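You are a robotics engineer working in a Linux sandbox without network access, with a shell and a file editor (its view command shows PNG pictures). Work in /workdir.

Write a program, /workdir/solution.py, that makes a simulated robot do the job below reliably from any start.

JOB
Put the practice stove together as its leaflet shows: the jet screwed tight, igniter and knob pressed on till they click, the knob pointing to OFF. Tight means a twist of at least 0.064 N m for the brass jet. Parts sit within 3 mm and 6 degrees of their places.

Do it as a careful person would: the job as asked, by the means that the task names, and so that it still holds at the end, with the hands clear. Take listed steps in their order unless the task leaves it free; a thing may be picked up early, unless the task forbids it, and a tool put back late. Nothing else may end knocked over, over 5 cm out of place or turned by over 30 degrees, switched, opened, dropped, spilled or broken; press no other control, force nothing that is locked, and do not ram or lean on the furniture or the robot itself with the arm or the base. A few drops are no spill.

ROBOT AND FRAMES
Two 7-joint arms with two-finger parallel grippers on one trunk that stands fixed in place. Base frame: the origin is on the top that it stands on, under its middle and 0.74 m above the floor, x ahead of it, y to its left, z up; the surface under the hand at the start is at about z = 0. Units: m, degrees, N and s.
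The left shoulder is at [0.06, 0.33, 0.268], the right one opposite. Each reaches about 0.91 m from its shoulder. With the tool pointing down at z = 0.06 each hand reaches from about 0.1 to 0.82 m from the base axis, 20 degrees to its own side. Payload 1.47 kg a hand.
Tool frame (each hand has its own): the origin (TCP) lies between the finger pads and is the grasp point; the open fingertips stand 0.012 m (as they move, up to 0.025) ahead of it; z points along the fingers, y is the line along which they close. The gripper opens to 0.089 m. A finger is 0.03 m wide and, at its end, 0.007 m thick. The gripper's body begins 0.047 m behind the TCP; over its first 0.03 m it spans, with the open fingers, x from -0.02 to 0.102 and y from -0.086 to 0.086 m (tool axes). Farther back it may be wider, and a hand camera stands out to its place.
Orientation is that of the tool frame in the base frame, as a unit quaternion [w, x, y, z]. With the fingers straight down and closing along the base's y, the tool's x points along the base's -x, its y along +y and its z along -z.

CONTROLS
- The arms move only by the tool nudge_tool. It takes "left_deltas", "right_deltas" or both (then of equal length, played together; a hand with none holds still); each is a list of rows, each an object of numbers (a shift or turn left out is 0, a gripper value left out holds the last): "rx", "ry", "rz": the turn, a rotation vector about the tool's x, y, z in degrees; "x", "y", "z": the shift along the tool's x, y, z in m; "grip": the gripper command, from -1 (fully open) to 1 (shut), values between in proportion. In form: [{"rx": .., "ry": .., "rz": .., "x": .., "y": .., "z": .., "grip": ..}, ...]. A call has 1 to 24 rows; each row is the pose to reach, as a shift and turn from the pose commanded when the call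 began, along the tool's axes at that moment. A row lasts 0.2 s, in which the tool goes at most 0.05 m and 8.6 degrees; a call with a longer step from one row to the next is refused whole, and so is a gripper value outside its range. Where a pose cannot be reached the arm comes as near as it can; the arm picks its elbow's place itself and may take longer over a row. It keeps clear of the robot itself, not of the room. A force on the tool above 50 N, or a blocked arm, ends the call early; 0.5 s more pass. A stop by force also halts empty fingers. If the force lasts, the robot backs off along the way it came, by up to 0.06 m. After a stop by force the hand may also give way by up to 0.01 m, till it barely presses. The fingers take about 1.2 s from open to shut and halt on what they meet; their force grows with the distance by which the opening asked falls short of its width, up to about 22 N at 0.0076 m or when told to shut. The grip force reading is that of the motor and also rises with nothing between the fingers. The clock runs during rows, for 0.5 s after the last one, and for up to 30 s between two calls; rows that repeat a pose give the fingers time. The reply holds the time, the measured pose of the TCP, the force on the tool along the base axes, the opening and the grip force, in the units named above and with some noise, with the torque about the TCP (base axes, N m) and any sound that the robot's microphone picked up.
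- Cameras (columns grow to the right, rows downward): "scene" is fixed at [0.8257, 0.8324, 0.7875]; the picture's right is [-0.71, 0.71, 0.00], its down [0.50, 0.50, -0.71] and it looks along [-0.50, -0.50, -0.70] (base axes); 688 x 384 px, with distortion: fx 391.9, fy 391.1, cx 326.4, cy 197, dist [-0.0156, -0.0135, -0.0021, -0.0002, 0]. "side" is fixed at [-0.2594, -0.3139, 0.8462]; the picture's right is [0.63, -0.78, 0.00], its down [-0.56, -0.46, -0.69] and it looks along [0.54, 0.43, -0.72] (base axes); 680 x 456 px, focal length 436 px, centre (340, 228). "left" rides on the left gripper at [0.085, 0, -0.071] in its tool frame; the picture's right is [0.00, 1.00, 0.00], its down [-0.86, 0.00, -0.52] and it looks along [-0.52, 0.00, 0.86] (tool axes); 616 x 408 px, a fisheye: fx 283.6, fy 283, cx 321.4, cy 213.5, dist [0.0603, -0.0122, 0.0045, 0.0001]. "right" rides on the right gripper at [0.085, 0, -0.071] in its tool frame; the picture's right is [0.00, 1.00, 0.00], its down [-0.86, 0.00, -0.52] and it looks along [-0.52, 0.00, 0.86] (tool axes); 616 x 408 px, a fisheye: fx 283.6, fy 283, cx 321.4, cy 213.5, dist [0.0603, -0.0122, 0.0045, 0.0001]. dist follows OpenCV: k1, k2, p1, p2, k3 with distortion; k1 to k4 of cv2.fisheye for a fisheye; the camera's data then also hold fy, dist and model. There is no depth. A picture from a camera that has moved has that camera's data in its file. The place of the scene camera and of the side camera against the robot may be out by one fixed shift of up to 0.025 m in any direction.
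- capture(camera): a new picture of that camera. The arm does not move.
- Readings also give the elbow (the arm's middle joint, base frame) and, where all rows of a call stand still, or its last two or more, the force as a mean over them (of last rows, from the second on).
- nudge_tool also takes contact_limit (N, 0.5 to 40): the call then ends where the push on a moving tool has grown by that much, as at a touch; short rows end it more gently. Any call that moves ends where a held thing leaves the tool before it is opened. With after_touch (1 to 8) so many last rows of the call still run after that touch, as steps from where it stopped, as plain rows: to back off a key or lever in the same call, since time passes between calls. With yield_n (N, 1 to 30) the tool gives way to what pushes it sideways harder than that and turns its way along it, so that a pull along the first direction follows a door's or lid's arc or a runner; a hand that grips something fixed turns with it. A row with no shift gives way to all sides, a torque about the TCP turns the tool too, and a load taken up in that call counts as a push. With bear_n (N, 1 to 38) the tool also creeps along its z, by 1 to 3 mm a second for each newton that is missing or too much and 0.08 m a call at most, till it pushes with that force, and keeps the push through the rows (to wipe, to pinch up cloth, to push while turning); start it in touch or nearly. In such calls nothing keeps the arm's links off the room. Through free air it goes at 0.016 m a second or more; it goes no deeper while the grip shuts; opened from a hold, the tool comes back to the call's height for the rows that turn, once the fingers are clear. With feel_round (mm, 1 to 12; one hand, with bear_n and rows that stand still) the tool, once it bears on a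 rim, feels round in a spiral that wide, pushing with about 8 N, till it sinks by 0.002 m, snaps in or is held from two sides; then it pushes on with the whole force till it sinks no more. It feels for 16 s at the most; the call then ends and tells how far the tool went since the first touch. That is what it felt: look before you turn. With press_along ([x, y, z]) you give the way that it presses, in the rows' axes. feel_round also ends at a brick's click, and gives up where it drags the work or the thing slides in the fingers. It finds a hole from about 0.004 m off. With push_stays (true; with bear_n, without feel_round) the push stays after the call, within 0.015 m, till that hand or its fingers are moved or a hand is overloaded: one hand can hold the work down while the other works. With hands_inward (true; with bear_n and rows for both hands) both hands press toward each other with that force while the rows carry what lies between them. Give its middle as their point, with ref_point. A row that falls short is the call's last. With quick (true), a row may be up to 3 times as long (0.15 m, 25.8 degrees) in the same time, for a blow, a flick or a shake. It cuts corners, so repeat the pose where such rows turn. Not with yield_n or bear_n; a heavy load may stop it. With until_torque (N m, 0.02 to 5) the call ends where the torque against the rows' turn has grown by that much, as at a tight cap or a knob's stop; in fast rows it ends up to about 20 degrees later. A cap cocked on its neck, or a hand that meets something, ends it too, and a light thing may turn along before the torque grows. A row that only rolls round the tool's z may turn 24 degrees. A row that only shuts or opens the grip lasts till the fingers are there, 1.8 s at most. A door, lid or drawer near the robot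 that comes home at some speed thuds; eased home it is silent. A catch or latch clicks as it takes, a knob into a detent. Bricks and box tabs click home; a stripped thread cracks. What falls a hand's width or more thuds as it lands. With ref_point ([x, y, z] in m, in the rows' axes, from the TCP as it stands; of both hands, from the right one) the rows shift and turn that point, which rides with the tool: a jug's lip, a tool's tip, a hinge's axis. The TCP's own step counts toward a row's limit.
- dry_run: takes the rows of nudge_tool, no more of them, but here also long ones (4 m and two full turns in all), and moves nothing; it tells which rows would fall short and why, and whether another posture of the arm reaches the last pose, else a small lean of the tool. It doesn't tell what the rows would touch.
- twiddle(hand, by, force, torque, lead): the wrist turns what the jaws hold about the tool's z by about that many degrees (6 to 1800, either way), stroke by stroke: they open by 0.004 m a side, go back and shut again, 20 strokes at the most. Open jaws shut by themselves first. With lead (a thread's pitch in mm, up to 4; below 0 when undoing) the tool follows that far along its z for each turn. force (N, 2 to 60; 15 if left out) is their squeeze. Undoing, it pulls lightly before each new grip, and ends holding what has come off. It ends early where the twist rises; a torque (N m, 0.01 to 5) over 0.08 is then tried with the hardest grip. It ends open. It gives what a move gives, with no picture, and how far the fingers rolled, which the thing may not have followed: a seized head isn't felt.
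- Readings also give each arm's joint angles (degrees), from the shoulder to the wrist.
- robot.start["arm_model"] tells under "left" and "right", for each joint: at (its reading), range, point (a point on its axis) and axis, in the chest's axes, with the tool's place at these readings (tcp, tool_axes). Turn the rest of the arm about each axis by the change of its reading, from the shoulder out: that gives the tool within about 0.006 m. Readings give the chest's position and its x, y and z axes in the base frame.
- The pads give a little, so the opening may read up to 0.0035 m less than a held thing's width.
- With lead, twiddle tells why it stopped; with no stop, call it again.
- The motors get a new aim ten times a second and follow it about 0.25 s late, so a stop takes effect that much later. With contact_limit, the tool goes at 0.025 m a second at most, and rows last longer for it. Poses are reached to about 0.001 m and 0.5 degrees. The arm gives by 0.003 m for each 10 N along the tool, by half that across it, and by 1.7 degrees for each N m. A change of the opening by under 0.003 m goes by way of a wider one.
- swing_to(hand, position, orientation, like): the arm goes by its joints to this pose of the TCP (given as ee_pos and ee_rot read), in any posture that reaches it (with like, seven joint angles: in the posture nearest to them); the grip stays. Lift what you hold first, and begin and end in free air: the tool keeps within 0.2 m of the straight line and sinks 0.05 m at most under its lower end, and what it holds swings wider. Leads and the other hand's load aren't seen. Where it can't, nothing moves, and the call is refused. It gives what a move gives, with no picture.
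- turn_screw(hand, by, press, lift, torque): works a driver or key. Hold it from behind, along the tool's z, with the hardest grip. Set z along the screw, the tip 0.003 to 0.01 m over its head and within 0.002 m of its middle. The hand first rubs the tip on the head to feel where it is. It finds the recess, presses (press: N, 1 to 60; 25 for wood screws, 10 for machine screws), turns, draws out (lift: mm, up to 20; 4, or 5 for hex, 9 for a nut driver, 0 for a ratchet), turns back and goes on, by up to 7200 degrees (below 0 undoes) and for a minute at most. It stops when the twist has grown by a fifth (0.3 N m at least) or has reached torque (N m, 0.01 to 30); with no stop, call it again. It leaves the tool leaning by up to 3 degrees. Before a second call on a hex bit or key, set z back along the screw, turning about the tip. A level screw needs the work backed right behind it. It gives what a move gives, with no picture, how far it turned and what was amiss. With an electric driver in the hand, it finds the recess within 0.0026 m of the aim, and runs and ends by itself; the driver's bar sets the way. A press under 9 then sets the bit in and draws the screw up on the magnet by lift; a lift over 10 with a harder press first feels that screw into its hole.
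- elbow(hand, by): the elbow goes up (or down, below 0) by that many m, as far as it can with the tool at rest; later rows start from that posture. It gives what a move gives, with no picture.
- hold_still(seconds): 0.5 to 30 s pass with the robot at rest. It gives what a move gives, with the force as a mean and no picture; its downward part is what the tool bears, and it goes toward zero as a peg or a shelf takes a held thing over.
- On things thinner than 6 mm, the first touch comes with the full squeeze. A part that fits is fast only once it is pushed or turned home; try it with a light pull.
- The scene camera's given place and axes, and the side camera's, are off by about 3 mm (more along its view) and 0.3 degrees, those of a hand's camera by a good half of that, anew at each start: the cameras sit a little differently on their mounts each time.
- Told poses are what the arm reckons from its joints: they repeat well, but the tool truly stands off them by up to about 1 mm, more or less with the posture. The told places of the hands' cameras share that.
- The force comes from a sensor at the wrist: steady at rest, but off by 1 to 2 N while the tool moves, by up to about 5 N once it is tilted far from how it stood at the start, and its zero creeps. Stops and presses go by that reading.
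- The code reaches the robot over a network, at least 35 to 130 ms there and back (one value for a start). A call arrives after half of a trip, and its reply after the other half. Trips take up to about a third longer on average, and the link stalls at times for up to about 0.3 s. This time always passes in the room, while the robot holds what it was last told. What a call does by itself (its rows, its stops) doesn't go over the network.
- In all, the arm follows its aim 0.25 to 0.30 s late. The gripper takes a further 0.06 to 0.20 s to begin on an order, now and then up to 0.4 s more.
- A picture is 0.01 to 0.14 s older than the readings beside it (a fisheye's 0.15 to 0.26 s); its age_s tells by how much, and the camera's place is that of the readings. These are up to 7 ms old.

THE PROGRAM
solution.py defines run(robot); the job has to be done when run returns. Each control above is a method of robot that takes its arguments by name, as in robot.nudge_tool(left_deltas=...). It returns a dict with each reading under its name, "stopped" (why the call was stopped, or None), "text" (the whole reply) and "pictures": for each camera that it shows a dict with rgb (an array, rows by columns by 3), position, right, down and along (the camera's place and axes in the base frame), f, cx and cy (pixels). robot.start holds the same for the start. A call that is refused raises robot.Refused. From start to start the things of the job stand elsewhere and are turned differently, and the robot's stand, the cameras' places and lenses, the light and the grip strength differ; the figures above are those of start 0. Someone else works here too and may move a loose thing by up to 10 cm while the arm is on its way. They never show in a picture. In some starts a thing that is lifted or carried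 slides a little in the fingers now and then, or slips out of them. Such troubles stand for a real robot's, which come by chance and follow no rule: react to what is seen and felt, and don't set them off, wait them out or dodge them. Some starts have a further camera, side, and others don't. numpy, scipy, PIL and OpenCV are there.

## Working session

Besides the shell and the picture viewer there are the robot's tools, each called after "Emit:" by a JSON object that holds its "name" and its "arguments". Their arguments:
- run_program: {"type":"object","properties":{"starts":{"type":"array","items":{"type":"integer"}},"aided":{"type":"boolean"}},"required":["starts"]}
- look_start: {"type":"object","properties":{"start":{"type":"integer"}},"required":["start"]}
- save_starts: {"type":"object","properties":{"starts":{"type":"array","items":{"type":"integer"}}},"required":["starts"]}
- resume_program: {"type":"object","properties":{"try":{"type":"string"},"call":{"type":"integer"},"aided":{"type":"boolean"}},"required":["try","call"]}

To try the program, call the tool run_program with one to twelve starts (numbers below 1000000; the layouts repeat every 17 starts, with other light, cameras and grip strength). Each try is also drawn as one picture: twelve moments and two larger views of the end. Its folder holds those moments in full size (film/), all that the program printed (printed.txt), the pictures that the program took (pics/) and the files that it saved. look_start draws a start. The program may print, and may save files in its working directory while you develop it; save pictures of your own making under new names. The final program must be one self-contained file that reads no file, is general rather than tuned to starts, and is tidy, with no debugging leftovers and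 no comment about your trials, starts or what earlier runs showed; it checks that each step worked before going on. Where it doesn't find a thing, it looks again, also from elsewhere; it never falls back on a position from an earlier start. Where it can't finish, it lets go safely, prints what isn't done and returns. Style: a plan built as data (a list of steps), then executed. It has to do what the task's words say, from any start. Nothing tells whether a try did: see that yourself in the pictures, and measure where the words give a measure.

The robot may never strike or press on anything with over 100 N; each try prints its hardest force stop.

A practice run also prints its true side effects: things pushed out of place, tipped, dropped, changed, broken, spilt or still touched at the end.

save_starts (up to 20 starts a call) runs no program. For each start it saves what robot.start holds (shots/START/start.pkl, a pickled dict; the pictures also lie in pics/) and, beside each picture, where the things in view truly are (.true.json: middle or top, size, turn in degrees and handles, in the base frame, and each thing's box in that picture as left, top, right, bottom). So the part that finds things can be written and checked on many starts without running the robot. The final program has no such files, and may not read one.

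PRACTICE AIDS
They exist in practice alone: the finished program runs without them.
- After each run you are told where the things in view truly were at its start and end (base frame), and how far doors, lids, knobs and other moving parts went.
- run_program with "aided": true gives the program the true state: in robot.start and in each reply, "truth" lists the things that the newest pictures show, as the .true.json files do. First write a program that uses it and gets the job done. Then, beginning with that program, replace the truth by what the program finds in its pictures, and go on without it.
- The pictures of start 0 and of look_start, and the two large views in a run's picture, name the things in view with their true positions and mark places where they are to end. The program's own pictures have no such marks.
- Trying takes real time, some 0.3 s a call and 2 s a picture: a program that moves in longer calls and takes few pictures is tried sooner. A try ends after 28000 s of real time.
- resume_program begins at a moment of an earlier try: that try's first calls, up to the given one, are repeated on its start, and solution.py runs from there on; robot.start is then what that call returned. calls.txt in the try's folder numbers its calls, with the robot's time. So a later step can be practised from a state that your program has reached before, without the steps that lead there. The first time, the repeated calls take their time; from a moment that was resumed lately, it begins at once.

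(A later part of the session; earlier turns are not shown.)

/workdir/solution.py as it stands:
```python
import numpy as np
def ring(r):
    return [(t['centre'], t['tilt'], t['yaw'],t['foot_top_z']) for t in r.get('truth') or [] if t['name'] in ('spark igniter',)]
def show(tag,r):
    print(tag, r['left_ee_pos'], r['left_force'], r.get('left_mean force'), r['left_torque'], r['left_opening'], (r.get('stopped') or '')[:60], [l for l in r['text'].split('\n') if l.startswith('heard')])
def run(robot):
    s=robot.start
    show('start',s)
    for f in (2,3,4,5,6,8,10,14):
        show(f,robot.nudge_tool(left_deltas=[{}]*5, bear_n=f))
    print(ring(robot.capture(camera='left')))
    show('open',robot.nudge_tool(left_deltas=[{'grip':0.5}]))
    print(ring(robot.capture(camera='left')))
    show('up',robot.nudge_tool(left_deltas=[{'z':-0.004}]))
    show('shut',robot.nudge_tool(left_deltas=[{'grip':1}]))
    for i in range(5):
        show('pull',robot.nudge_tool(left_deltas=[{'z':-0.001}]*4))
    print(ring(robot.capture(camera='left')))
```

```bash
cd /workdir; ls; ls src dev; wc -l src/*; cat dev/build.sh
```

```text
dev
pics
runs
shots
solution.py
src
start0
v
dev:
base0.py
build.sh
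c1.py
cam.py
camL.pkl
dims.py
e1.py
e2.py
e3.py
e4.py
e5.py
e6.py
ed.py
f1.py
f2.py
f3.py
g1.py
g2.py
g3.py
g4.py
h1.py
h2.py
h3.py
h4.py
h5.py
k1.py
k2.py
k3.py
kin0.py
m1.py
m2.py
m3.py
meas.py
off.py
p1.py
p2.py
p3.py
p4.py
p5.py
r1.py
r2.py
r3.py
r4.py
r5.py
r6.py
s1.py
s2.py
s3.py
sheet.py
show_parts.py
solution_019.py
t1.py
t2.py
t3.py
t4.py
t5.py
x_asm.py
x_common.py
x_debug.py
x_drop.py
x_on.py
x_parts.py
x_rings.py
x_survey.py
x_t.py

src:
00_head.py
10_geometry.py
20_kinematics.py
30_camera.py
35_search.py
40_motion.py
50_things.py
60_bench.py
70_work.py
90_plan.py
   11 src/00_head.py
   75 src/10_geometry.py
  151 src/20_kinematics.py
  271 src/30_camera.py
   80 src/35_search.py
  322 src/40_motion.py
  238 src/50_things.py
  327 src/60_bench.py
  357 src/70_work.py
   59 src/90_plan.py
 1891 total
#!/bin/bash
# usage: build.sh extra files...
cd /workdir; cat src/[0-9]*.py "$@" > solution.py; python3 -c "import ast;ast.parse(open('/workdir/solution.py').read())"
```

```bash
cd /workdir; cat src/00_head.py src/10_geometry.py src/20_kinematics.py src/30_camera.py
```

```text
import itertools
from dataclasses import dataclass, field, replace

import cv2
import numpy as np
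from numpy.linalg import inv, norm
from scipy import ndimage
from scipy.sparse.csgraph import dijkstra
from scipy.spatial import ConvexHull
from scipy.spatial.transform import Rotation

# ---------------------------------------------------------------- geometry

UP = np.array([0.0, 0.0, 1.0])
TOOL_DOWN = np.diag([-1.0, 1.0, -1.0])


def spin(vector):
    """Rotation matrix of a rotation vector in degrees."""
    return Rotation.from_rotvec(vector, degrees=True).as_matrix()


def unspin(matrix):
    return Rotation.from_matrix(matrix).as_rotvec(degrees=True)


def frame(position=(0, 0, 0), rotation=np.eye(3)):
    pose = np.eye(4)
    pose[:3, :3], pose[:3, 3] = rotation, position
    return pose


def upright(x=0.0, y=0.0, z=0.0, yaw=0.0):
    return frame((x, y, z), spin((0, 0, yaw)))


def tool_pose(position, yaw, pitch=0.0, roll=0.0):
    """Fingers down; at yaw 0 the camera sits toward -x, and a pitch of 31 makes it look straight down."""
    return frame(position, spin((0, 0, yaw)) @ TOOL_DOWN @ spin((0, pitch, 0)) @ spin((roll, 0, 0)))


def moved(pose, shift):
    """The pose shifted along the axes that it is given in."""
    return frame(pose[:3, 3] + shift, pose[:3, :3])


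def drawn_back(tool, rise=0.0):
    """A leaning tool drawn back along its fingers, then raised."""
    return moved(tool, rise * UP - 0.025 * norm(tool[:2, 2]) * tool[:3, 2])


def apply(pose, points):
    return np.asarray(points, float) @ pose[:3, :3].T + pose[:3, 3]


def yaw_of(pose):
    return np.degrees(np.arctan2(pose[1, 0], pose[0, 0]))


def tilt_of(pose):
    return np.degrees(np.arccos(np.clip(pose[2, 2], -1, 1)))


def wrap(angle):
    return (angle + 180.0) % 360.0 - 180.0


def apart(a, b):
    """Level distance between two poses."""
    return norm(a[:2, 3] - b[:2, 3])


def circle(radius, z, x=0.0, y=0.0, count=36):
    angle = np.linspace(0, 2 * np.pi, count, endpoint=False)
    return np.c_[x + radius * np.cos(angle), y + radius * np.sin(angle), np.full(count, z)]


def lathe(*profile, x=0.0, y=0.0, count=36):
    """Corners of a round body with these (radius, height) pairs."""
    return np.vstack([circle(radius, z, x, y, count) for radius, z in profile])


def box(xs, ys, zs):
    return np.array(list(itertools.product(xs, ys, zs)), float)


# ---------------------------------------------------------------- the arms' shape and reach

FULL_OPENING = 0.089
FINGER_HALF_WIDTH = 0.015

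# Balls round the right arm as it stands straight up: link, x, y, z from the shoulder, radius. The left mirrors it.
ARM_BALLS = np.array([
    (0, 0, 0, -0.27, 0.064), (0, -0.06, 0, -0.24, 0.035), (0, 0, 0, -0.22, 0.05), (0, 0, 0, -0.19, 0.05),
    (0, 0, 0, -0.16, 0.05), (0, 0, 0, -0.13, 0.05), (1, 0, 0, -0.1, 0.05), (1, 0, 0, -0.07, 0.05),
    (1, 0, 0, -0.035, 0.052), (1, 0, 0, 0, 0.054), (2, 0, 0.06, 0, 0.058), (2, 0, 0.065, 0.06, 0.052),
    (2, 0, 0.055, 0.11, 0.055), (2, 0, 0, 0.12, 0.05), (2, 0, 0, 0.175, 0.05), (3, 0.015, -0.01, 0.235, 0.056),
    (3, 0.0525, 0.005, 0.293, 0.056), (4, 0.0525, -0.055, 0.293, 0.055), (4, 0.01, -0.055, 0.345, 0.055),
    (4, -0.025, -0.02, 0.39, 0.056), (4, -0.025, 0, 0.44, 0.046), (5, -0.025, -0.005, 0.49, 0.045),
    (5, -0.025, -0.05, 0.535, 0.04), (5, -0.025, -0.06, 0.585, 0.038), (5, -0.025, -0.05, 0.635, 0.042),
    (6, -0.03, 0, 0.635, 0.046), (6, -0.07, 0, 0.64, 0.046), (6, -0.101, 0, 0.625, 0.044),
    (6, -0.101, 0, 0.67, 0.044)])
# Balls round the gripper's body and its camera: x, y, z in the tool frame, radius.
HAND_BALLS = np.array([
    (0, 0, -0.175, 0.045), (0, -0.012, -0.135, 0.042), (0, 0.012, -0.135, 0.042), (0, -0.02, -0.1, 0.037),
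    (0, 0.02, -0.1, 0.037), (-0.04, 0, -0.1, 0.027), (0.055, 0, -0.113, 0.012), (0.093, 0, -0.084, 0.024),
    *((x, y, -0.062, 0.017) for x in (-0.013, 0.013) for y in (-0.038, -0.013, 0.013, 0.038))])


def fingertip(opening):
    """How far the fingertips stand ahead of the TCP; they swing on 55 mm links."""
    return 0.0253 - 1.05 * (0.055 - np.sqrt(0.055 ** 2 - (opening / 2 - 0.01) ** 2))


def hand_balls(opening):
    tip, side = fingertip(opening), opening / 2
    knuckle = np.array([np.interp(opening, (0, 0.045, 0.089), values)
                        for values in ((0.044, 0.064, 0.078), (-0.042, -0.049, -0.067))])
    root = np.array([side + 0.009, tip - 0.05])
    finger = [(x, side + 0.004, tip - 0.009, 0.005) for x in (-0.011, 0, 0.011)]
    finger += [(x, side + 0.006, tip - back, 0.008) for x in (-0.008, 0.008) for back in (0.02, 0.034)]
    finger += [(0, *(root + share * (knuckle - root)), 0.012) for share in (0, 0.5, 1)]
    return np.vstack([HAND_BALLS, finger, np.array(finger) * (1, -1, 1, 1)])


@dataclass
class Solid:
    """A box, or an upright cylinder, that the arms keep clear of."""
    pose: np.ndarray
    half: tuple
    round: bool = False

    @staticmethod
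    def block(pose, xs, ys, zs):
        low, high = np.array([xs, ys, zs]).T
        return Solid(pose @ frame((low + high) / 2), (high - low) / 2)

    @staticmethod
    def drum(pose, radius, height):
        return Solid(pose @ upright(z=height / 2), (radius, radius, height / 2), True)

    def distance(self, points):
        local = np.abs((points - self.pose[:3, 3]) @ self.pose[:3, :3])
        if self.round:
            local = np.stack([np.hypot(local[..., 0], local[..., 1]), local[..., 2]], -1)
        gap = local - self.half[-local.shape[-1]:]
        return norm(np.maximum(gap, 0), axis=-1) + np.minimum(gap.max(-1), 0)


TRUNK = [Solid.drum(upright(), 0.054, 0.09), Solid.block(upright(), (-0.12, 0.045), (-0.035, 0.035), (0.05, 0.16)),
         Solid.drum(upright(-0.085), 0.06, 0.9)]


class Chain:
    """Kinematics of one arm, for many postures at once. Angles are the joints' readings."""

    def __init__(self, start, name):
        model = start["arm_model"][name]
        chest = frame(start["chest position"], np.array(start["chest axes"]).T)
        self.limits = np.array(model["range"], float)
        self.points = apply(chest, model["point"])
        self.axes = np.array(model["axis"]) @ chest[:3, :3].T
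        self.axes /= norm(self.axes, axis=1, keepdims=True)
        self.tcp = chest @ frame(model["tcp"], Rotation.from_matrix(np.array(model["tool_axes"]).T).as_matrix())
        straight = self.links(-np.array([model["at"]]))[0]
        self.points = np.array([apply(link, point) for link, point in zip(straight, self.points)])
        self.axes = np.array([link[:3, :3] @ axis for link, axis in zip(straight, self.axes)])
        self.tcp = straight[-1] @ self.tcp
        self.shoulder = self.points[0]
        self.sense = np.sign(self.axes[0, 2])

    def links(self, postures):
        """How each of the eight links has moved from the straight posture."""
        links = np.tile(np.eye(4), (len(postures), 8, 1, 1))
        for joint, (point, axis) in enumerate(zip(self.points, self.axes)):
            angle = np.radians(postures[:, joint])[:, None, None]
            cross = np.cross(np.eye(3), axis)
            step = links[:, joint + 1]
            step[:, :3, :3] += np.sin(angle) * cross + (1 - np.cos(angle)) * (cross @ cross)
            step[:, :3, 3] = point - step[:, :3, :3] @ point
            links[:, joint + 1] = links[:, joint] @ step
        return links

    def pose(self, posture):
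        return self.links(np.array([posture]))[0, -1] @ self.tcp

    def points_at(self, postures):
        """Where the TCP is in each of the postures."""
        return (self.links(postures)[:, -1] @ self.tcp)[:, :3, 3]

    def solve(self, poses, seeds, rounds=30):
        """Postures near the seeds, with the third joint kept, and which of them reach their poses."""
        postures, free = np.array(seeds, float), [0, 1, 3, 4, 5, 6]
        for _ in range(rounds):
            links = self.links(postures)
            tool = links[:, -1] @ self.tcp
            turn = Rotation.from_matrix(poses[:, :3, :3] @ tool[:, :3, :3].transpose(0, 2, 1)).as_rotvec()
            error = np.c_[poses[:, :3, 3] - tool[:, :3, 3], 0.25 * turn]
            links = links[:, free]
            axes = np.einsum("njab,jb->nja", links[..., :3, :3], self.axes[free])
            points = np.einsum("njab,jb->nja", links[..., :3, :3], self.points[free]) + links[..., :3, 3]
            slope = np.concatenate([np.cross(axes, tool[:, None, :3, 3] - points), 0.25 * axes], axis=2)
            step = np.linalg.solve(slope @ slope.transpose(0, 2, 1) + 2e-4 * np.eye(6), slope @ error[..., None])
            step = np.degrees(step[..., 0])
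            postures[:, free] += step * np.minimum(1, 25 / (np.abs(step).max(1, keepdims=True) + 1e-9))
        postures[:, ::2] = wrap(postures[:, ::2])
        return postures, (norm(error, axis=1) < 2e-4) & (self.play(postures) > 4) & (postures[:, 3] > 25)

    def play(self, postures):
        """Degrees to the nearest joint limit."""
        return np.minimum(postures - self.limits[:, 0], self.limits[:, 1] - postures).min(-1)

    def postures_for(self, poses, twists=(0, -25, 25, -55, 55), wrists=(0, 165, -165)):
        """Postures that reach the poses, and the index of the pose for each."""
        index, seeds = [], []
        for number, pose in enumerate(poses):
            offset = pose[:3, 3] - 0.25 * pose[:3, 2] - self.shoulder
            bearing = np.degrees(np.arctan2(offset[1], offset[0]))
            lean, bend = (np.interp(norm(offset[:2]), (0.15, 0.4, 0.7), ends) for ends in ((-45, -10, 50), (165, 135, 55)))
            for twist, wrist in itertools.product(twists, wrists):
                roll = self.sense * (bearing - yaw_of(pose)) + wrist
                seeds.append((self.sense * bearing - twist, lean, twist, bend, wrist,
                              (180 - lean - bend) * np.cos(np.radians(wrist)), roll))
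                index.append(number)
        postures, good = self.solve(np.array(poses)[index], seeds)
        return postures[good], np.array(index)[good]

    def balls(self, postures, tool_balls):
        """Centres (posture, ball, 3) and radii of the balls round the arm, then of those that ride with the tool."""
        link = np.r_[ARM_BALLS[:, 0].astype(int), np.full(len(tool_balls), 7)]
        centres = np.vstack([ARM_BALLS[:, 1:4] * (1, self.sense, 1) + self.shoulder,
                             apply(self.tcp, tool_balls[:, :3])])
        links = self.links(postures)[:, link]
        return (np.einsum("nkab,kb->nka", links[..., :3, :3], centres) + links[..., :3, 3],
                np.r_[ARM_BALLS[:, 4], tool_balls[:, 3]])


# ---------------------------------------------------------------- pictures

CAMERA_MOUNT = frame((0.085, 0, -0.071), np.array([[0, 1, 0], [-0.8555, 0, -0.5178], [-0.5178, 0, 0.8555]]).T)
TABLE_COLOUR = np.array([0.76, 1.0, 0.835])

# Which pixels may belong to a material, from their lightness and their shares of red and of blue against green.
COLOURS = {
    "table": lambda light, red, blue: (red < 0.88) & (blue > 0.66) & (blue < 0.97) & (light > 0.2),
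    "brass": lambda light, red, blue: (blue < 0.62) & (red > 0.75) & (red < 1.7) & (light > 0.12),
    "wood": lambda light, red, blue: (red > 1.11) & (red < 1.7) & (blue > 0.5) & (blue < 0.85),
    "red": lambda light, red, blue: red > 1.5,
    "black": lambda light, red, blue: (red > 0.88) & (red < 1.2) & (blue > 0.8) & (light < 0.62) | (light < 0.2),
    "grey": lambda light, red, blue: (red > 0.88) & (red < 1.12) & (blue > 0.8) | (light < 0.2),
    "white": lambda light, red, blue: (red > 0.88) & (red < 1.12) & (blue > 0.8) & (light > 0.55),
    "pale": lambda light, red, blue: (red > 0.9) & (red < 1.15) & (blue > 0.72) & (light > 0.9),
    "lightest": lambda light, red, blue: (red > 0.95) & (light > 0.6),
}
# Weights of red, green and blue that make a thing stand out against what lies round it.
TONES = {"dark": (-0.33, -0.34, -0.33), "light": (0.33, 0.34, 0.33), "brass": (1.0, 0.0, -1.0),
         "red": (1.0, -1.0, 0.0), "not green": (1.5, -2.5, 1.0)}


def camera_aimed(target, distance, yaw, pitch):
    """The tool pose whose camera looks at a point from this distance."""
    pose = tool_pose((0, 0, 0), yaw, pitch)
    return moved(pose, target - apply(pose @ CAMERA_MOUNT, (0, 0, distance)))


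def finger_shape(opening):
    """Convex pieces that hold the two fingers, in the tool frame."""
    tip, side = fingertip(opening), opening / 2
    knuckle = np.interp(opening, (0, 0.045, 0.089), (0.044, 0.064, 0.078))
    pieces = [box((-0.015, 0.015), (side, side + 0.007), (tip - 0.05, tip)),
              box((-0.016, 0.016), (side + 0.002, side + 0.0135), (tip - 0.05, tip - 0.016)),
              np.vstack([box((-0.014, 0.014), (side + 0.003, side + 0.018), (tip - 0.06, tip - 0.04)),
                         box((-0.008, 0.012), (knuckle + 0.008,), (-0.075, -0.042))])]
    return pieces + [piece * (1, -1, 1) for piece in pieces]


class View:
    """One picture of a hand's fisheye camera, with its colours set against the table's."""

    def __init__(self, picture, arm):
        self.arm = arm
        axes = np.array([picture["right"], picture["down"], picture["along"]]).T
        self.told = frame(picture["position"], Rotation.from_matrix(axes).as_matrix())
        self.tool, self.opening = arm.pose, arm.opening
        self.robot_balls = [each.chain.balls(each.posture[None], HAND_BALLS if each is not arm else NO_BALLS)
                            for each in arm.rig.arms]
        self.focal, self.centre = np.array([picture["f"], picture["fy"]]), np.array([picture["cx"], picture["cy"]])
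        self.bend = np.array([picture["dist"][3], 0, picture["dist"][2], 0, picture["dist"][1], 0,
                              picture["dist"][0], 0, 1, 0])
        rgb = picture["rgb"].astype(np.float32)
        self.size = rgb.shape[:2]
        sample = rgb[::4, ::4].reshape(-1, 3)
        green = sample[(sample[:, 0] < 0.9 * sample[:, 1]) & (sample[:, 2] < 0.92 * sample[:, 1]) & (sample[:, 1] > 30)]
        if len(green) > 1500 or arm.balance is None:
            arm.balance = TABLE_COLOUR / np.median(green if len(green) else sample, axis=0)
        self.rgb = rgb * arm.balance.astype(np.float32)
        self.masks = {}

    @property
    def pose(self):
        return self.told @ self.arm.mount_error

    def pixels(self, points):
        """Where points of the camera's frame appear."""
        across = norm(points[..., :2], axis=-1, keepdims=True) + 1e-12
        angle = np.minimum(np.arctan2(across, points[..., 2:]), 1.7)
        return self.centre + self.focal * points[..., :2] / across * np.polyval(self.bend, angle)

    def project(self, points):
        return self.pixels(apply(inv(self.pose), points))

    def rays(self, pixels):
        """Directions in the base frame."""
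        flat = (pixels - self.centre) / self.focal
        radius = norm(flat, axis=-1, keepdims=True) + 1e-12
        angles = np.linspace(0, 1.7, 300)
        angle = np.interp(radius, np.polyval(self.bend, angles), angles)
        return np.concatenate([flat / radius * np.sin(angle), np.cos(angle)], -1) @ self.pose[:3, :3].T

    def read(self, mask, pixels, outside=False):
        """The mask's values at these pixels."""
        column, row = np.rint(pixels[..., 0]).astype(int), np.rint(pixels[..., 1]).astype(int)
        inside = (column >= 0) & (row >= 0) & (column < self.size[1]) & (row < self.size[0])
        return np.where(inside, mask[row * inside, column * inside], outside)

    def colour(self, name):
        if name.startswith("not "):
            return ~self.colour(name[4:])
        if name not in self.masks:
            red, green, blue = cv2.split(cv2.GaussianBlur(self.rgb, (0, 0), 0.8) + 0.01)
            self.masks[name] = COLOURS[name](green, red / green, blue / green)
        return self.masks[name]

    def shows(self, depth, points, pixels):
        """Which of the points (in the camera's frame) nothing hides at these pixels."""
        return self.read(depth, pixels, 0) > norm(points, axis=-1) - 0.005

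    def tints(self, colour, points, depth):
        """For those of the points that are in view, whether they show this colour."""
        points = apply(inv(self.pose), points)
        pixels = self.pixels(points)
        return self.read(self.colour(colour), pixels[self.shows(depth, points, pixels)])

    def outline(self, points, spacing):
        """Even samples round a convex body given in the camera's frame, as weights of its corners."""
        ahead = (points / norm(points, axis=1, keepdims=True)).mean(0)
        across = np.cross(ahead, (0, 1, 0.01))
        flat = points @ np.c_[across, np.cross(ahead, across)] / np.maximum(points @ ahead, 1e-4)[:, None]
        first = cv2.convexHull(flat.astype(np.float32), returnPoints=False)[:, 0]
        second = np.roll(first, -1)
        lengths = norm(self.pixels(points[second]) - self.pixels(points[first]), axis=1) + 1e-9
        ends = np.cumsum(lengths)
        along = np.linspace(0, ends[-1], max(24, int(ends[-1] / spacing)), endpoint=False)
        side = np.searchsorted(ends, along, side="right")
        return first[side], second[side], 1 - (ends[side] - along)[:, None] / lengths[side, None]

    def polygon(self, points, pose):
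        points = apply(inv(self.pose) @ pose, points)
        first, second, share = self.outline(points, 2)
        return self.pixels(points[first] * (1 - share) + points[second] * share)

    def fill(self, bodies, pose, grow=0):
        """The pixels that convex bodies cover."""
        mask = np.zeros(self.size, np.uint8)
        for body in bodies:
            cv2.fillPoly(mask, [np.rint(self.polygon(body, pose) * 8).astype(np.int32)], 1, shift=3)
        if grow:
            mask = cv2.dilate(mask, cv2.getStructuringElement(cv2.MORPH_ELLIPSE, (2 * grow + 1, 2 * grow + 1)))
        return mask.astype(bool)

    def blind(self):
        """The pixels that show the gripper or the lens's dark border."""
        row, column = np.indices(self.size)
        border = (np.hypot(column - self.centre[0], row - self.centre[1]) > 318) | (row > 378)
        return border | self.fill(finger_shape(self.opening), self.tool, 2 if self.arm.calibrated else 8)

    def depth(self, solids=(), masked=False):
        """How far each pixel sees before it meets the robot or one of the solids; 0 where it is blind or masked."""
        row, column = np.indices(self.size)[:, 1::3, 1::3]
        rays, eye = self.rays(np.stack([column, row], -1)).astype(np.float32), self.pose[:3, 3]
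        depth = np.full(row.shape, 9.0)
        for solid in [*TRUNK, *solids]:
            start, way = apply(inv(solid.pose), eye), rays @ solid.pose[:3, :3] + 1e-12
            half = np.add(solid.half, (0.003, 0.003, 0))
            near, far = np.sort([(-half - start) / way, (half - start) / way], axis=0)
            near = np.maximum(near.max(-1), 0)
            depth = np.minimum(depth, np.where(near < far.min(-1), near, 9))
        for (centres,), radii in self.robot_balls:
            for centre, radius in zip(centres - eye, radii):
                along = rays @ centre
                hit = along > np.sqrt(max(centre @ centre - radius ** 2, 0))
                depth[hit] = np.minimum(depth[hit], along[hit] - radius)
        depth = cv2.resize(depth.astype(np.float32), self.size[::-1], interpolation=cv2.INTER_NEAREST)
        return depth * ~(self.blind() | masked)

    def edges(self, pixels, normals, tone, reach):
        """How far out along each normal the strongest edge lies, and its strength."""
        steps = np.arange(-reach - 1, reach + 1.01, 0.25)
        profile = 0
        for aside in (-0.7, 0, 0.7):
            spots = ((pixels + aside * normals[:, ::-1] * (1, -1))[:, None]
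                     + steps[:, None] * normals[:, None]).astype(np.float32)
            profile = profile + cv2.remap(self.rgb, spots[..., 0], spots[..., 1], cv2.INTER_CUBIC) / 3
        slope = 4 * ndimage.gaussian_filter1d(profile, 2.5, axis=1, order=1, mode="nearest")[:, 3:-3]
        slope = norm(slope, axis=2) / 1.7 if tone == "any" else -slope @ TONES[tone]
        before, peak, after = slope[:, :-2], slope[:, 1:-1], slope[:, 2:]
        best = (np.arange(len(slope)), np.where((peak >= before) & (peak >= after), peak, 0).argmax(1))
        before, peak, after = before[best], peak[best], after[best]
        offset = 0.125 * np.clip((before - after) / np.minimum(before - 2 * peak + after, -1e-9), -2, 2)
        return steps[4:-4][best[1]] + offset, peak * (peak >= before) * (peak >= after)


# ---------------------------------------------------------------- fitting shapes to pictures

@dataclass
class Piece:
    """A convex piece of a thing; its outline is an edge in the picture where no solid piece covers it.

    A key piece is one that tells the thing's turn."""
    points: np.ndarray
    tone: str = None
    solid: bool = True
    lowest: float = -1.0
    key: bool = False


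@dataclass
class Fit:
    """A pose, the share of the outline that the pictures support, the samples in view, and the key pieces' share."""
    pose: np.ndarray
    support: float
    count: int
    key_support: float


def nudged(change):
    return frame(change[:3], spin(change[3:6]))


def edge_samples(view, pieces, seen_as, depth, reach):
    """Points on the pieces' outlines (in their own frame), with their normals and their edges in the picture."""
    pose = view.pose @ seen_as
    covers = [cv2.erode(view.fill([piece.points], pose).astype(np.uint8), None).astype(bool)
              if piece.solid and len(pieces) > 1 else None for piece in pieces]
    found = [(np.zeros((0, 3)), np.zeros((0, 2)), np.zeros((0, 2)), np.zeros(0), np.zeros(0, bool))]
    for piece in pieces:
        corners = apply(seen_as, piece.points)
        if piece.tone is None or corners[:, 2].min() < 0.01:
            continue
        first, second, share = view.outline(corners, 2.5)
        points = piece.points[first] * (1 - share) + piece.points[second] * share
        pixels = view.pixels(apply(seen_as, points))
        normals = view.pixels(apply(seen_as, points + 0.01 * (piece.points[second] - piece.points[first]))) - pixels
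        normals = normals[:, ::-1] * (1, -1) / (norm(normals, axis=1, keepdims=True) + 1e-12)
        normals *= np.sign(((pixels - pixels.mean(0)) * normals).sum())
        keep = points[:, 2] > piece.lowest
        for beside in (pixels + 2 * normals, pixels - normals):
            keep &= view.shows(depth, apply(seen_as, points), beside)
        for other, cover in zip(pieces, covers):
            if piece.solid and cover is not None and other is not piece:
                keep &= ~view.read(cover, pixels + 2 * normals)
        if keep.any():
            offset, strength = view.edges(pixels[keep], normals[keep], piece.tone, reach)
            found.append((points[keep], normals[keep], pixels[keep] + offset[:, None] * normals[keep], strength,
                          np.full(len(offset), piece.key)))
    return [np.concatenate(column) for column in zip(*found)]


def solve_outlines(views, depths, pieces, seen_as, spread, reach):
    """The changes that lay the pieces' outlines on the pictures' edges, and how well they then fit.

    seen_as(changes) gives the thing's pose in each camera's frame; spread is how large each change is likely to be."""
    spread, scaled = np.r_[spread, 0.3], np.zeros(len(spread) + 1)
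    for reach in (*np.geomspace(reach, 2, 4), 2):
        samples = [edge_samples(view, pieces, pose, depth, reach)
                   for view, pose, depth in zip(views, seen_as(scaled * spread), depths)]
        trust = np.clip(np.concatenate([sample[3] for sample in samples]) / 0.03 - 0.5, 0, 1)

        def misses(trial):
            return np.concatenate([((view.pixels(apply(pose, points)) - edge) * normals).sum(1) + trial[-1] * spread[-1]
                                   for view, pose, (points, normals, edge, *_)
                                   in zip(views, seen_as(trial * spread), samples)])

        miss = misses(scaled)
        slope = np.array([misses(scaled + 0.01 * unit) - miss for unit in np.eye(len(scaled))]).T / 0.01
        step = np.zeros(len(scaled))
        for width in np.geomspace(reach, 0.2 * reach, 10):
            weight = trust / (1 + ((miss + slope @ step) / width) ** 2)
            step = -np.linalg.solve(slope.T @ (slope * weight[:, None]) + np.eye(len(scaled)),
                                    slope.T @ (weight * miss) + scaled)
        scaled += step
    fitting = (np.abs(misses(scaled)) < 0.8) & (trust > 0.3)
    keys = fitting[np.concatenate([sample[4] for sample in samples])]
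    return (scaled * spread)[:-1], fitting.sum() / max(len(fitting), 1), len(fitting), (keys.sum() + 1) / (len(keys) + 2)


def fit(views, depths, pieces, pose, spread, reach=6, about=None):
    """Refines a thing's pose. spread holds the likely shifts (m) and turns (degrees) in the frame about, or its own."""
    about = pose if about is None else about

    def changed(change):
        return about @ nudged(change) @ inv(about) @ pose

    change, *quality = solve_outlines(
        views, depths, pieces, lambda change: [inv(view.pose) @ changed(change) for view in views], spread, reach)
    return Fit(changed(change), *quality)
```

```bash
cd /workdir; cat src/35_search.py src/40_motion.py
```

```text
# ---------------------------------------------------------------- searching pictures

class Overhead:
    """Pictures laid together as maps of a stretch of the table, at any height."""

    def __init__(self, views, depths, middle, half, cell):
        self.views, self.depths, self.cell = views, depths, cell
        xs, ys = (centre + np.arange(-size, size, cell) for centre, size in zip(middle, half))
        self.grid = np.stack(np.meshgrid(xs, ys, 0, indexing="ij"), -1)[:, :, 0].astype(np.float32)
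        self.levels = {}

    def tally(self, level):
        """How well the views show each cell at this level, and their votes for each colour."""
        seen, votes = 0, dict.fromkeys(COLOURS, 0)
        for view, depth in zip(self.views, self.depths):
            points = apply(inv(view.pose), self.grid + level * self.cell * UP).astype(np.float32)
            pixels = view.pixels(points).astype(np.float32)
            weight = (0.5 / norm(points, axis=-1)) ** 4 * view.shows(depth, points, pixels)
            seen = seen + weight
            for colour in votes:
                votes[colour] += weight * cv2.remap(view.colour(colour).astype(np.float32), pixels, None, cv2.INTER_LINEAR)
        return seen, votes

    def layer(self, colour, level):
        """How surely each cell has this colour; a cell that no view shows gets a low guess."""
        if level not in self.levels:
            self.levels[level] = self.tally(level)
        seen, votes = self.levels[level]
        return ((seen - votes[colour[4:]] if colour.startswith("not ") else votes[colour]) + 0.003) / (seen + 0.01)

    def best(self, spots, yaws, allowed=True, height=0.0):
        """The likeliest place of a thing whose spots show these colours, as (score, pose)."""
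        (rows, columns), layers, found = self.grid.shape[:2], {}, []
        for yaw in yaws:
            score = 1
            for colour, points in spots:
                total = np.zeros((rows, columns), np.float32)
                for row, column, level in np.rint(apply(upright(z=height, yaw=yaw), points) / self.cell).astype(int):
                    if (colour, level) not in layers:
                        layers[colour, level] = self.layer(colour, level)
                    part = layers[colour, level][max(row, 0):max(rows + row, 0), max(column, 0):max(columns + column, 0)]
                    total[max(-row, 0):, max(-column, 0):][:part.shape[0], :part.shape[1]] += part[:rows, :columns]
                score = score * total / len(points)
            score = cv2.GaussianBlur(score, (0, 0), 1) * allowed
            cell = np.unravel_index(score.argmax(), score.shape)
            found.append((score[cell], upright(*self.grid[cell][:2], height, yaw)))
        return max(found, key=lambda each: each[0])

    def tumble(self, colour, inside, outside, allowed, relief):
        """The likeliest poses of a thing that rests any way up on the relief, as (score, pose).

        A swarm of guesses climbs to them."""
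        middle, chance = inside.mean(0), np.random.default_rng(0)
        points = (np.r_[inside, outside] - middle).astype(np.float32)
        size = norm(np.ptp(inside, axis=0)) + 0.015
        levels = np.arange((relief.max() + size) // self.cell + 1)
        votes = np.pad(np.stack([self.layer(colour, level) * allowed for level in levels], -1), 1)
        aloft = np.pad(self.cell * levels - relief[..., None], 1, mode="edge").astype(np.float32)
        corner = self.grid[0, 0] - self.cell

        def score(turns, places):
            cells = (points @ turns.as_matrix().transpose(0, 2, 1) + (places - corner)[:, None]) / self.cell
            cells = tuple(np.clip(np.rint(cells).astype(int), 0, np.array(votes.shape) - 1).T)
            found, resting = votes[cells], np.clip(2 - aloft[cells][:len(inside)].min(0) / 0.015, 0, 1)
            return (found[:len(inside)] ** 2).mean(0) * (1 - found[len(inside):] ** 4).mean(0) * resting

        odds = (votes * (aloft < size)).ravel().astype(float) ** 8 + 1e-30
        anchors = np.c_[np.unravel_index(chance.choice(odds.size, 12000, p=odds / odds.sum()), votes.shape)]
        turns = Rotation.from_quat(chance.normal(size=(len(anchors), 4)))
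        places = corner + anchors * self.cell - turns.apply(points[chance.integers(len(inside), size=len(anchors))])
        keep = np.argsort(-score(turns, places))[:150]
        for stride in np.geomspace(1, 0.08, 24):
            parents = np.repeat(keep, 30)
            noise = stride * chance.normal(size=(len(parents), 6)) * (np.arange(len(parents)) % 30 > 0)[:, None]
            turns = Rotation.from_rotvec(25 * noise[:, 3:], degrees=True) * turns[parents]
            places = places[parents] + 0.15 * np.ptp(inside, axis=0).max() * noise[:, :3]
            scores = score(turns, places)
            keep = scores.reshape(-1, 30).argmax(1) + np.arange(0, len(scores), 30)
        return [(scores[each], frame(places[each], turns[each].as_matrix()) @ frame(-middle))
                for each in keep[np.argsort(-scores[keep])]]
# ---------------------------------------------------------------- moving the arms

ARM_MARGIN, TRUNK_MARGIN = 0.024, 0.018
JOINT_WEIGHTS = np.array([1, 1.5, 1, 1, 0.7, 0.7, 0.2])
NO_BALLS = np.zeros((0, 4))
LOWER_ARM = np.flatnonzero(ARM_BALLS[:, 0] <= 2)
FIRST_MOVING = np.flatnonzero(ARM_BALLS[:, 0] >= 2)[0]
FIRST_OUTER = np.flatnonzero(ARM_BALLS[:, 0] >= 5)[0]


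class Trouble(Exception):
    """Something went wrong that another attempt may mend."""


class Refusal(Trouble):
    """The robot does not take a call."""


class Dropped(Trouble):
    """The held part has left the fingers, with the tool at about this pose."""

    def __init__(self, tool):
        super().__init__("it slipped out of the fingers")
        self.tool = tool


class Missing(Trouble):
    """The part does not lie as it was thought to."""


class Hopeless(Exception):
    """The job cannot be finished."""


def shortest_way(nodes, tolls, passable):
    """The cheapest chain of passable steps from the first posture to the second."""
    lengths = (norm((nodes[:, None] - nodes) * JOINT_WEIGHTS, axis=2) + 4) * (tolls[:, None] + tolls)
    checked = set()
    while True:
        distance, before = dijkstra(lengths, indices=0, return_predecessors=True)
        if not np.isfinite(distance[1]):
            return None
        path = [1]
        while path[0] != 0:
            path.insert(0, before[path[0]])
        for a, b in set(zip(path, path[1:])) - checked:
            checked.add((a, b))
            if not passable(nodes[a], nodes[b]):
                lengths[a, b] = lengths[b, a] = np.inf
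        if np.isfinite(lengths[path[:-1], path[1:]]).all():
            return list(nodes[path[1:]])


def grow_together(ends, limits, passable):
    """Grows random trees of postures from both ends; returns the branches on which they meet."""
    chance, trees = np.random.default_rng(0), [[[end]] for end in ends]

    def extend(tree, aim, strides):
        branch = tree[np.argmin(norm((np.array([each[-1] for each in tree]) - aim) * JOINT_WEIGHTS, axis=1))]
        for _ in range(strides):
            node = branch[-1] + (aim - branch[-1]) * min(1, 15 / (norm((aim - branch[-1]) * JOINT_WEIGHTS) + 1e-9))
            if np.allclose(branch[-1], aim) or not passable(branch[-1], node):
                break
            branch = branch + [node]
            tree.append(branch)
        return branch

    for _ in range(500):
        trees.sort(key=len)
        middle = ends[0] + chance.uniform() * (ends[1] - ends[0])
        first = extend(trees[0], np.clip(middle + chance.normal(0, 45, 7), *limits.T), 3)
        second = extend(trees[1], first[-1], 40)
        if np.allclose(first[-1], second[-1]):
            return np.array(first + second[:-1])
    return np.zeros((0, 7))


class Rig:
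    """The robot, its newest readings and the things that its arms must keep clear of."""

    def __init__(self, robot):
        self.robot = robot
        self.now = dict(robot.start)
        self.solids, self.heard = {}, ""
        self.arms = [Arm(self, "left"), Arm(self, "right")]

    def call(self, control, **arguments):
        try:
            reply = getattr(self.robot, control)(**arguments)
        except self.robot.Refused as refusal:
            raise Refusal(f"{control} was refused: {refusal}") from refusal
        self.now.update(reply)
        self.heard += "".join(line for line in reply["text"].splitlines() if line.startswith("heard"))
        return reply

    def obstacles(self, without=()):
        return [solid for name, group in self.solids.items() if name not in without for solid in group]


class Arm:
    def __init__(self, rig, name):
        self.rig, self.name = rig, name
        self.chain = Chain(rig.robot.start, name)
        self.mount_error, self.calibrated, self.balance = np.eye(4), False, None
        self.load, self.held_width, self.checked_at = NO_BALLS, None, self.pose
        self.side = np.sign(self.chain.shoulder[1])
        self.rest = np.array([-35.0, -35, 0, 135, 0, 80, -90])

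    def reading(self, name):
        return np.array(self.rig.now[f"{self.name}_{name}"], float)

    @property
    def other(self):
        return next(arm for arm in self.rig.arms if arm is not self)

    @property
    def posture(self):
        return self.reading("joint angles")

    @property
    def opening(self):
        return float(np.clip(self.reading("opening"), 0, FULL_OPENING))

    @property
    def pose(self):
        return frame(self.reading("ee_pos"), Rotation.from_quat(np.roll(self.reading("ee_rot"), -1)).as_matrix())

    def tool_balls(self):
        return np.vstack([hand_balls(self.opening), self.load])

    def take(self, load):
        """Notes that the fingers now hold a load, given as balls in the tool frame, or nothing."""
        self.load, self.held_width = (NO_BALLS, None) if load is None else (load, self.opening)

    def clearance(self, postures, tool_balls, obstacles, other_posture=None):
        """For each posture, the least gap to the obstacles and, beyond the margin it keeps, to the robot itself."""
        centres, radii = self.chain.balls(postures, tool_balls)
        others, other_radii = self.other.chain.balls(
            np.array([self.other.posture if other_posture is None else other_posture]), self.other.tool_balls())

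        def between(first, first_radii, second, second_radii):
            squares = ((first ** 2).sum(-1)[:, :, None] + (second ** 2).sum(-1)[:, None]
                       - 2 * first @ second.transpose(0, 2, 1))
            return (np.sqrt(np.maximum(squares, 0)) - first_radii[:, None] - second_radii).min((1, 2))

        moving, moving_radii = centres[:, FIRST_MOVING:], radii[FIRST_MOVING:]
        own = [between(moving, moving_radii, others, other_radii) - ARM_MARGIN,
               between(centres[:, FIRST_OUTER:], radii[FIRST_OUTER:], centres[:, LOWER_ARM], radii[LOWER_ARM]) - ARM_MARGIN,
               *((solid.distance(moving) - moving_radii).min(1) - TRUNK_MARGIN for solid in TRUNK)]
        fingers = 0.03 * (moving_radii < 0.009)
        return np.min([2 * np.min(own, axis=0), (moving[..., 2] - moving_radii + fingers).min(1),
                       *((solid.distance(moving) - moving_radii).min(1) for solid in obstacles)], axis=0)

    def awkwardness(self, postures):
        """Plain postures, with the elbow up and no joint near its limit, cost least."""
        near_limit = np.maximum(0, 1 - self.chain.play(postures) / 8) + np.maximum(0, np.abs(postures[:, 6]) - 135) / 25
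        return (np.abs(postures[:, 2]) / 80 + np.abs(postures[:, 4]) / 120 + near_limit
                + np.maximum(0, 55 - postures[:, 3]) / 30 + np.maximum(0, postures[:, 3] - 166) / 6)

    def options(self, poses, tool_balls, obstacles, back_off=0.0, wrist=None):
        """Clear postures for the poses, best first, as (cost, index of the pose, posture).

        With back_off, the way up from the pose must be clear as well; the posture is that of its upper end.
        With wrist, the sixth joint has to bend to that side."""
        centres = np.array([apply(pose, tool_balls[:, :3]) for pose in poses])
        gaps = np.array([centres[..., 2], *(solid.distance(centres) for solid in TRUNK + obstacles)])
        gaps = (gaps - tool_balls[:, 3]).min((0, 2))
        if gaps.max() < 0.002:
            return []
        postures, index = self.chain.postures_for(np.array(poses)[gaps >= 0.002])
        index = np.flatnonzero(gaps >= 0.002)[index]
        if wrist is not None:
            keep = postures[:, 5] * wrist > 0
            postures, index = postures[keep], index[keep]
        gap, cost = np.full(len(index), np.inf), np.zeros(len(index))
        for rise in np.linspace(0, back_off, 1 + int(np.ceil(back_off / 0.04))):
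            if not len(index):
                return []
            raised = np.array([moved(poses[number], rise * UP) for number in index])
            postures, good = self.chain.solve(raised, postures, rounds=6)
            gap = np.minimum(gap, self.clearance(postures, tool_balls, obstacles, self.other.rest))
            cost = np.maximum(cost, self.awkwardness(postures))
            good &= gap > 0.002
            postures, index, gap, cost = postures[good], index[good], gap[good], cost[good]
        cost += 3 * np.maximum(0, 1 - gap / 0.025) ** 2
        return [(cost[number], index[number], postures[number]) for number in np.argsort(cost)]

    def detours(self, start, goal):
        """Postures worth passing through: along the way at several heights, and round the shoulder higher up."""
        low, high = sorted(self.chain.pose(end)[2, 3] for end in (start, goal))
        poses, seeds = [], []
        for share, pull in [*itertools.product((0, 1), (0, -0.4)), *itertools.product((0.25, 0.5, 0.75), (0, 0.3))]:
            seed = start + share * (goal - start)
            pose = self.chain.pose(seed)
            pose[:2, 3] += pull * (self.chain.shoulder[:2] - pose[:2, 3])
            for height in (low, high, high + 0.05, high + 0.12, high + 0.22):
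                poses.append(frame((*pose[:2, 3], height), pose[:3, :3]))
                seeds.append(seed)
        raised, good = self.chain.solve(np.array(poses), seeds, rounds=12)
        ring = [(bearing, lean, 0, bend, 0, 180 - lean - bend, end[6]) if end[5] > 0 else
                (bearing, lean, 0, bend, 165 * np.sign(end[4]), lean + bend - 180, end[6])
                for bearing in np.linspace(start[0], goal[0], 3) for lean, bend in ((-45, 140), (-15, 110))
                for end in (start, goal)]
        return np.vstack([raised[good], ring])

    def route(self, start, goal, balls, obstacles, other_posture=None, low=False):
        """A short clear way by the joints to a posture, as a list of postures; None if none is found."""
        ends = np.array([start, goal])
        room = self.clearance(ends, balls, obstacles, other_posture) - 0.002

        def clear(postures):
            """Close to its ends the way may be as tight as these are."""
            away = norm(self.chain.points_at(postures)[:, None] - self.chain.points_at(ends), axis=2)
            needed = np.minimum(margin, (room + slope * away).min(1))
            return self.clearance(postures, balls, obstacles, other_posture) >= needed

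        def passable(first, second):
            return clear(np.linspace(first, second, 3 + int(np.abs(first - second).max() / 2.5))).all()

        nodes = self.detours(*ends)
        for margin, slope, sought in ((0.025, 0.15, False), (0.014, 0.08, False), (0.012, 0.05, True)):
            if sought:
                nodes = grow_together(ends, self.chain.limits + (6, -6), passable)
            between = np.vstack([ends, nodes[clear(nodes)]]) if len(nodes) else ends
            heights = self.chain.points_at(between)[:, 2] if low else np.ones(len(between))
            way = shortest_way(between, 0.05 + heights, passable)
            if way:
                return way
        return None

    def check(self, reply):
        way, self.checked_at = (self.pose - self.checked_at)[:3, 3], self.pose
        if self.held_width is not None and ("left the tool" in (reply["stopped"] or "")
                                            or self.opening < min(0.5 * self.held_width, self.held_width - 0.001)):
            raise Dropped(moved(self.pose, -way / 2))
        return reply

    def travel(self, goal):
        """Goes to a posture through free air; False if no way is found."""
        if np.abs(self.posture - goal).max() < 6 and norm((self.pose - self.chain.pose(goal))[:3, 3]) < 0.008:
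            return True
        way = self.route(self.posture, goal, self.tool_balls(), self.rig.obstacles(), low=len(self.load))
        if way is None:
            return False
        for node in way:
            start = self.posture
            stride = (15, 15, 15, 15, 30, 30, 60) if len(self.load) else (45, 45, 45, 45, 45, 45, 360)
            shares = list(np.linspace(0, 1, 2 + int((np.abs(node - start) / stride).max()))[1:])
            if start[5] * node[5] < 0:
                shares.append(start[5] / (start[5] - node[5]))
            for share in sorted(shares):
                posture = start + share * (node - start)
                pose = self.chain.pose(posture)
                try:
                    reply = self.rig.call("swing_to", hand=self.name, position=pose[:3, 3].tolist(),
                                          orientation=np.roll(Rotation.from_matrix(pose[:3, :3]).as_quat(), 1).tolist(),
                                          like=posture.tolist())
                except Refusal:
                    return False
                if self.check(reply)["stopped"]:
                    raise Trouble(f"the {self.name} arm was stopped on its way: {reply['stopped']}")
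        return True

    def park(self):
        if np.abs(self.posture - self.rest).max() > 5 and not self.travel(self.rest):
            raise Trouble(f"the {self.name} arm finds no way to its rest")

    def go_to_any(self, poses):
        """Goes to the handiest of the poses; returns it, or None."""
        self.other.park()
        wrist = None if self.held_width is None else self.posture[5]
        options = self.options(poses, self.tool_balls(), self.rig.obstacles(), wrist=wrist)
        options.sort(key=lambda option: option[0] + np.abs(option[2] - self.posture).max() / 150)
        for _, number, posture in options[:8]:
            if self.travel(posture):
                return poses[number]
        return None

    def rows_to(self, pose, step):
        change = inv(self.pose) @ pose
        change = np.r_[change[:3, 3], unspin(change[:3, :3])]
        count = int(np.ceil(max(norm(change[:3]) / step, norm(change[3:]) / 8, 0.01)))
        count = min(count, 24)
        return [dict(zip(("x", "y", "z", "rx", "ry", "rz"), (change * row / count).tolist()))
                for row in range(1, count + 1)]

    def nudge(self, rows, **how):
        return self.check(self.rig.call("nudge_tool", **{f"{self.name}_deltas": rows}, **how))

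    def move(self, pose, step=0.02, **how):
        """Moves the tool in a straight line; True if it met something."""
        return bool(self.nudge(self.rows_to(pose, step), **how)["stopped"])

    def approach(self, pose):
        """Comes down to a grip, at the last along the fingers, and stops at a touch."""
        if norm(pose[:2, 2]) < 0.1 or not self.move(drawn_back(pose), 0.005, contact_limit=4):
            self.move(pose, 0.005, contact_limit=4)

    def withdraw(self, rise):
        if norm(self.pose[:2, 2]) > 0.1:
            self.move(drawn_back(self.pose), 0.01)
        self.move(moved(self.pose, rise * UP), 0.01)

    def settle(self, pose):
        """Moves to a pose nearby as exactly as the arm can."""
        for _ in range(3):
            self.move(pose)
            miss = inv(self.pose) @ pose
            if norm(miss[:3, 3]) < 0.00025 and norm(unspin(miss[:3, :3])) < 0.3:
                return
        if norm(miss[:3, 3]) > 0.002:
            raise Trouble(f"the {self.name} arm does not reach its aim")

    def set_opening(self, opening):
        if abs(self.opening - opening) > 0.001:
            self.nudge([{"grip": float(np.clip(1 - 2 * opening / FULL_OPENING, -1, 1))}])

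    def look(self):
        self.check(self.rig.call("hold_still", seconds=0.5))
        return View(self.rig.call("capture", camera=self.name)["pictures"][self.name], self)
```

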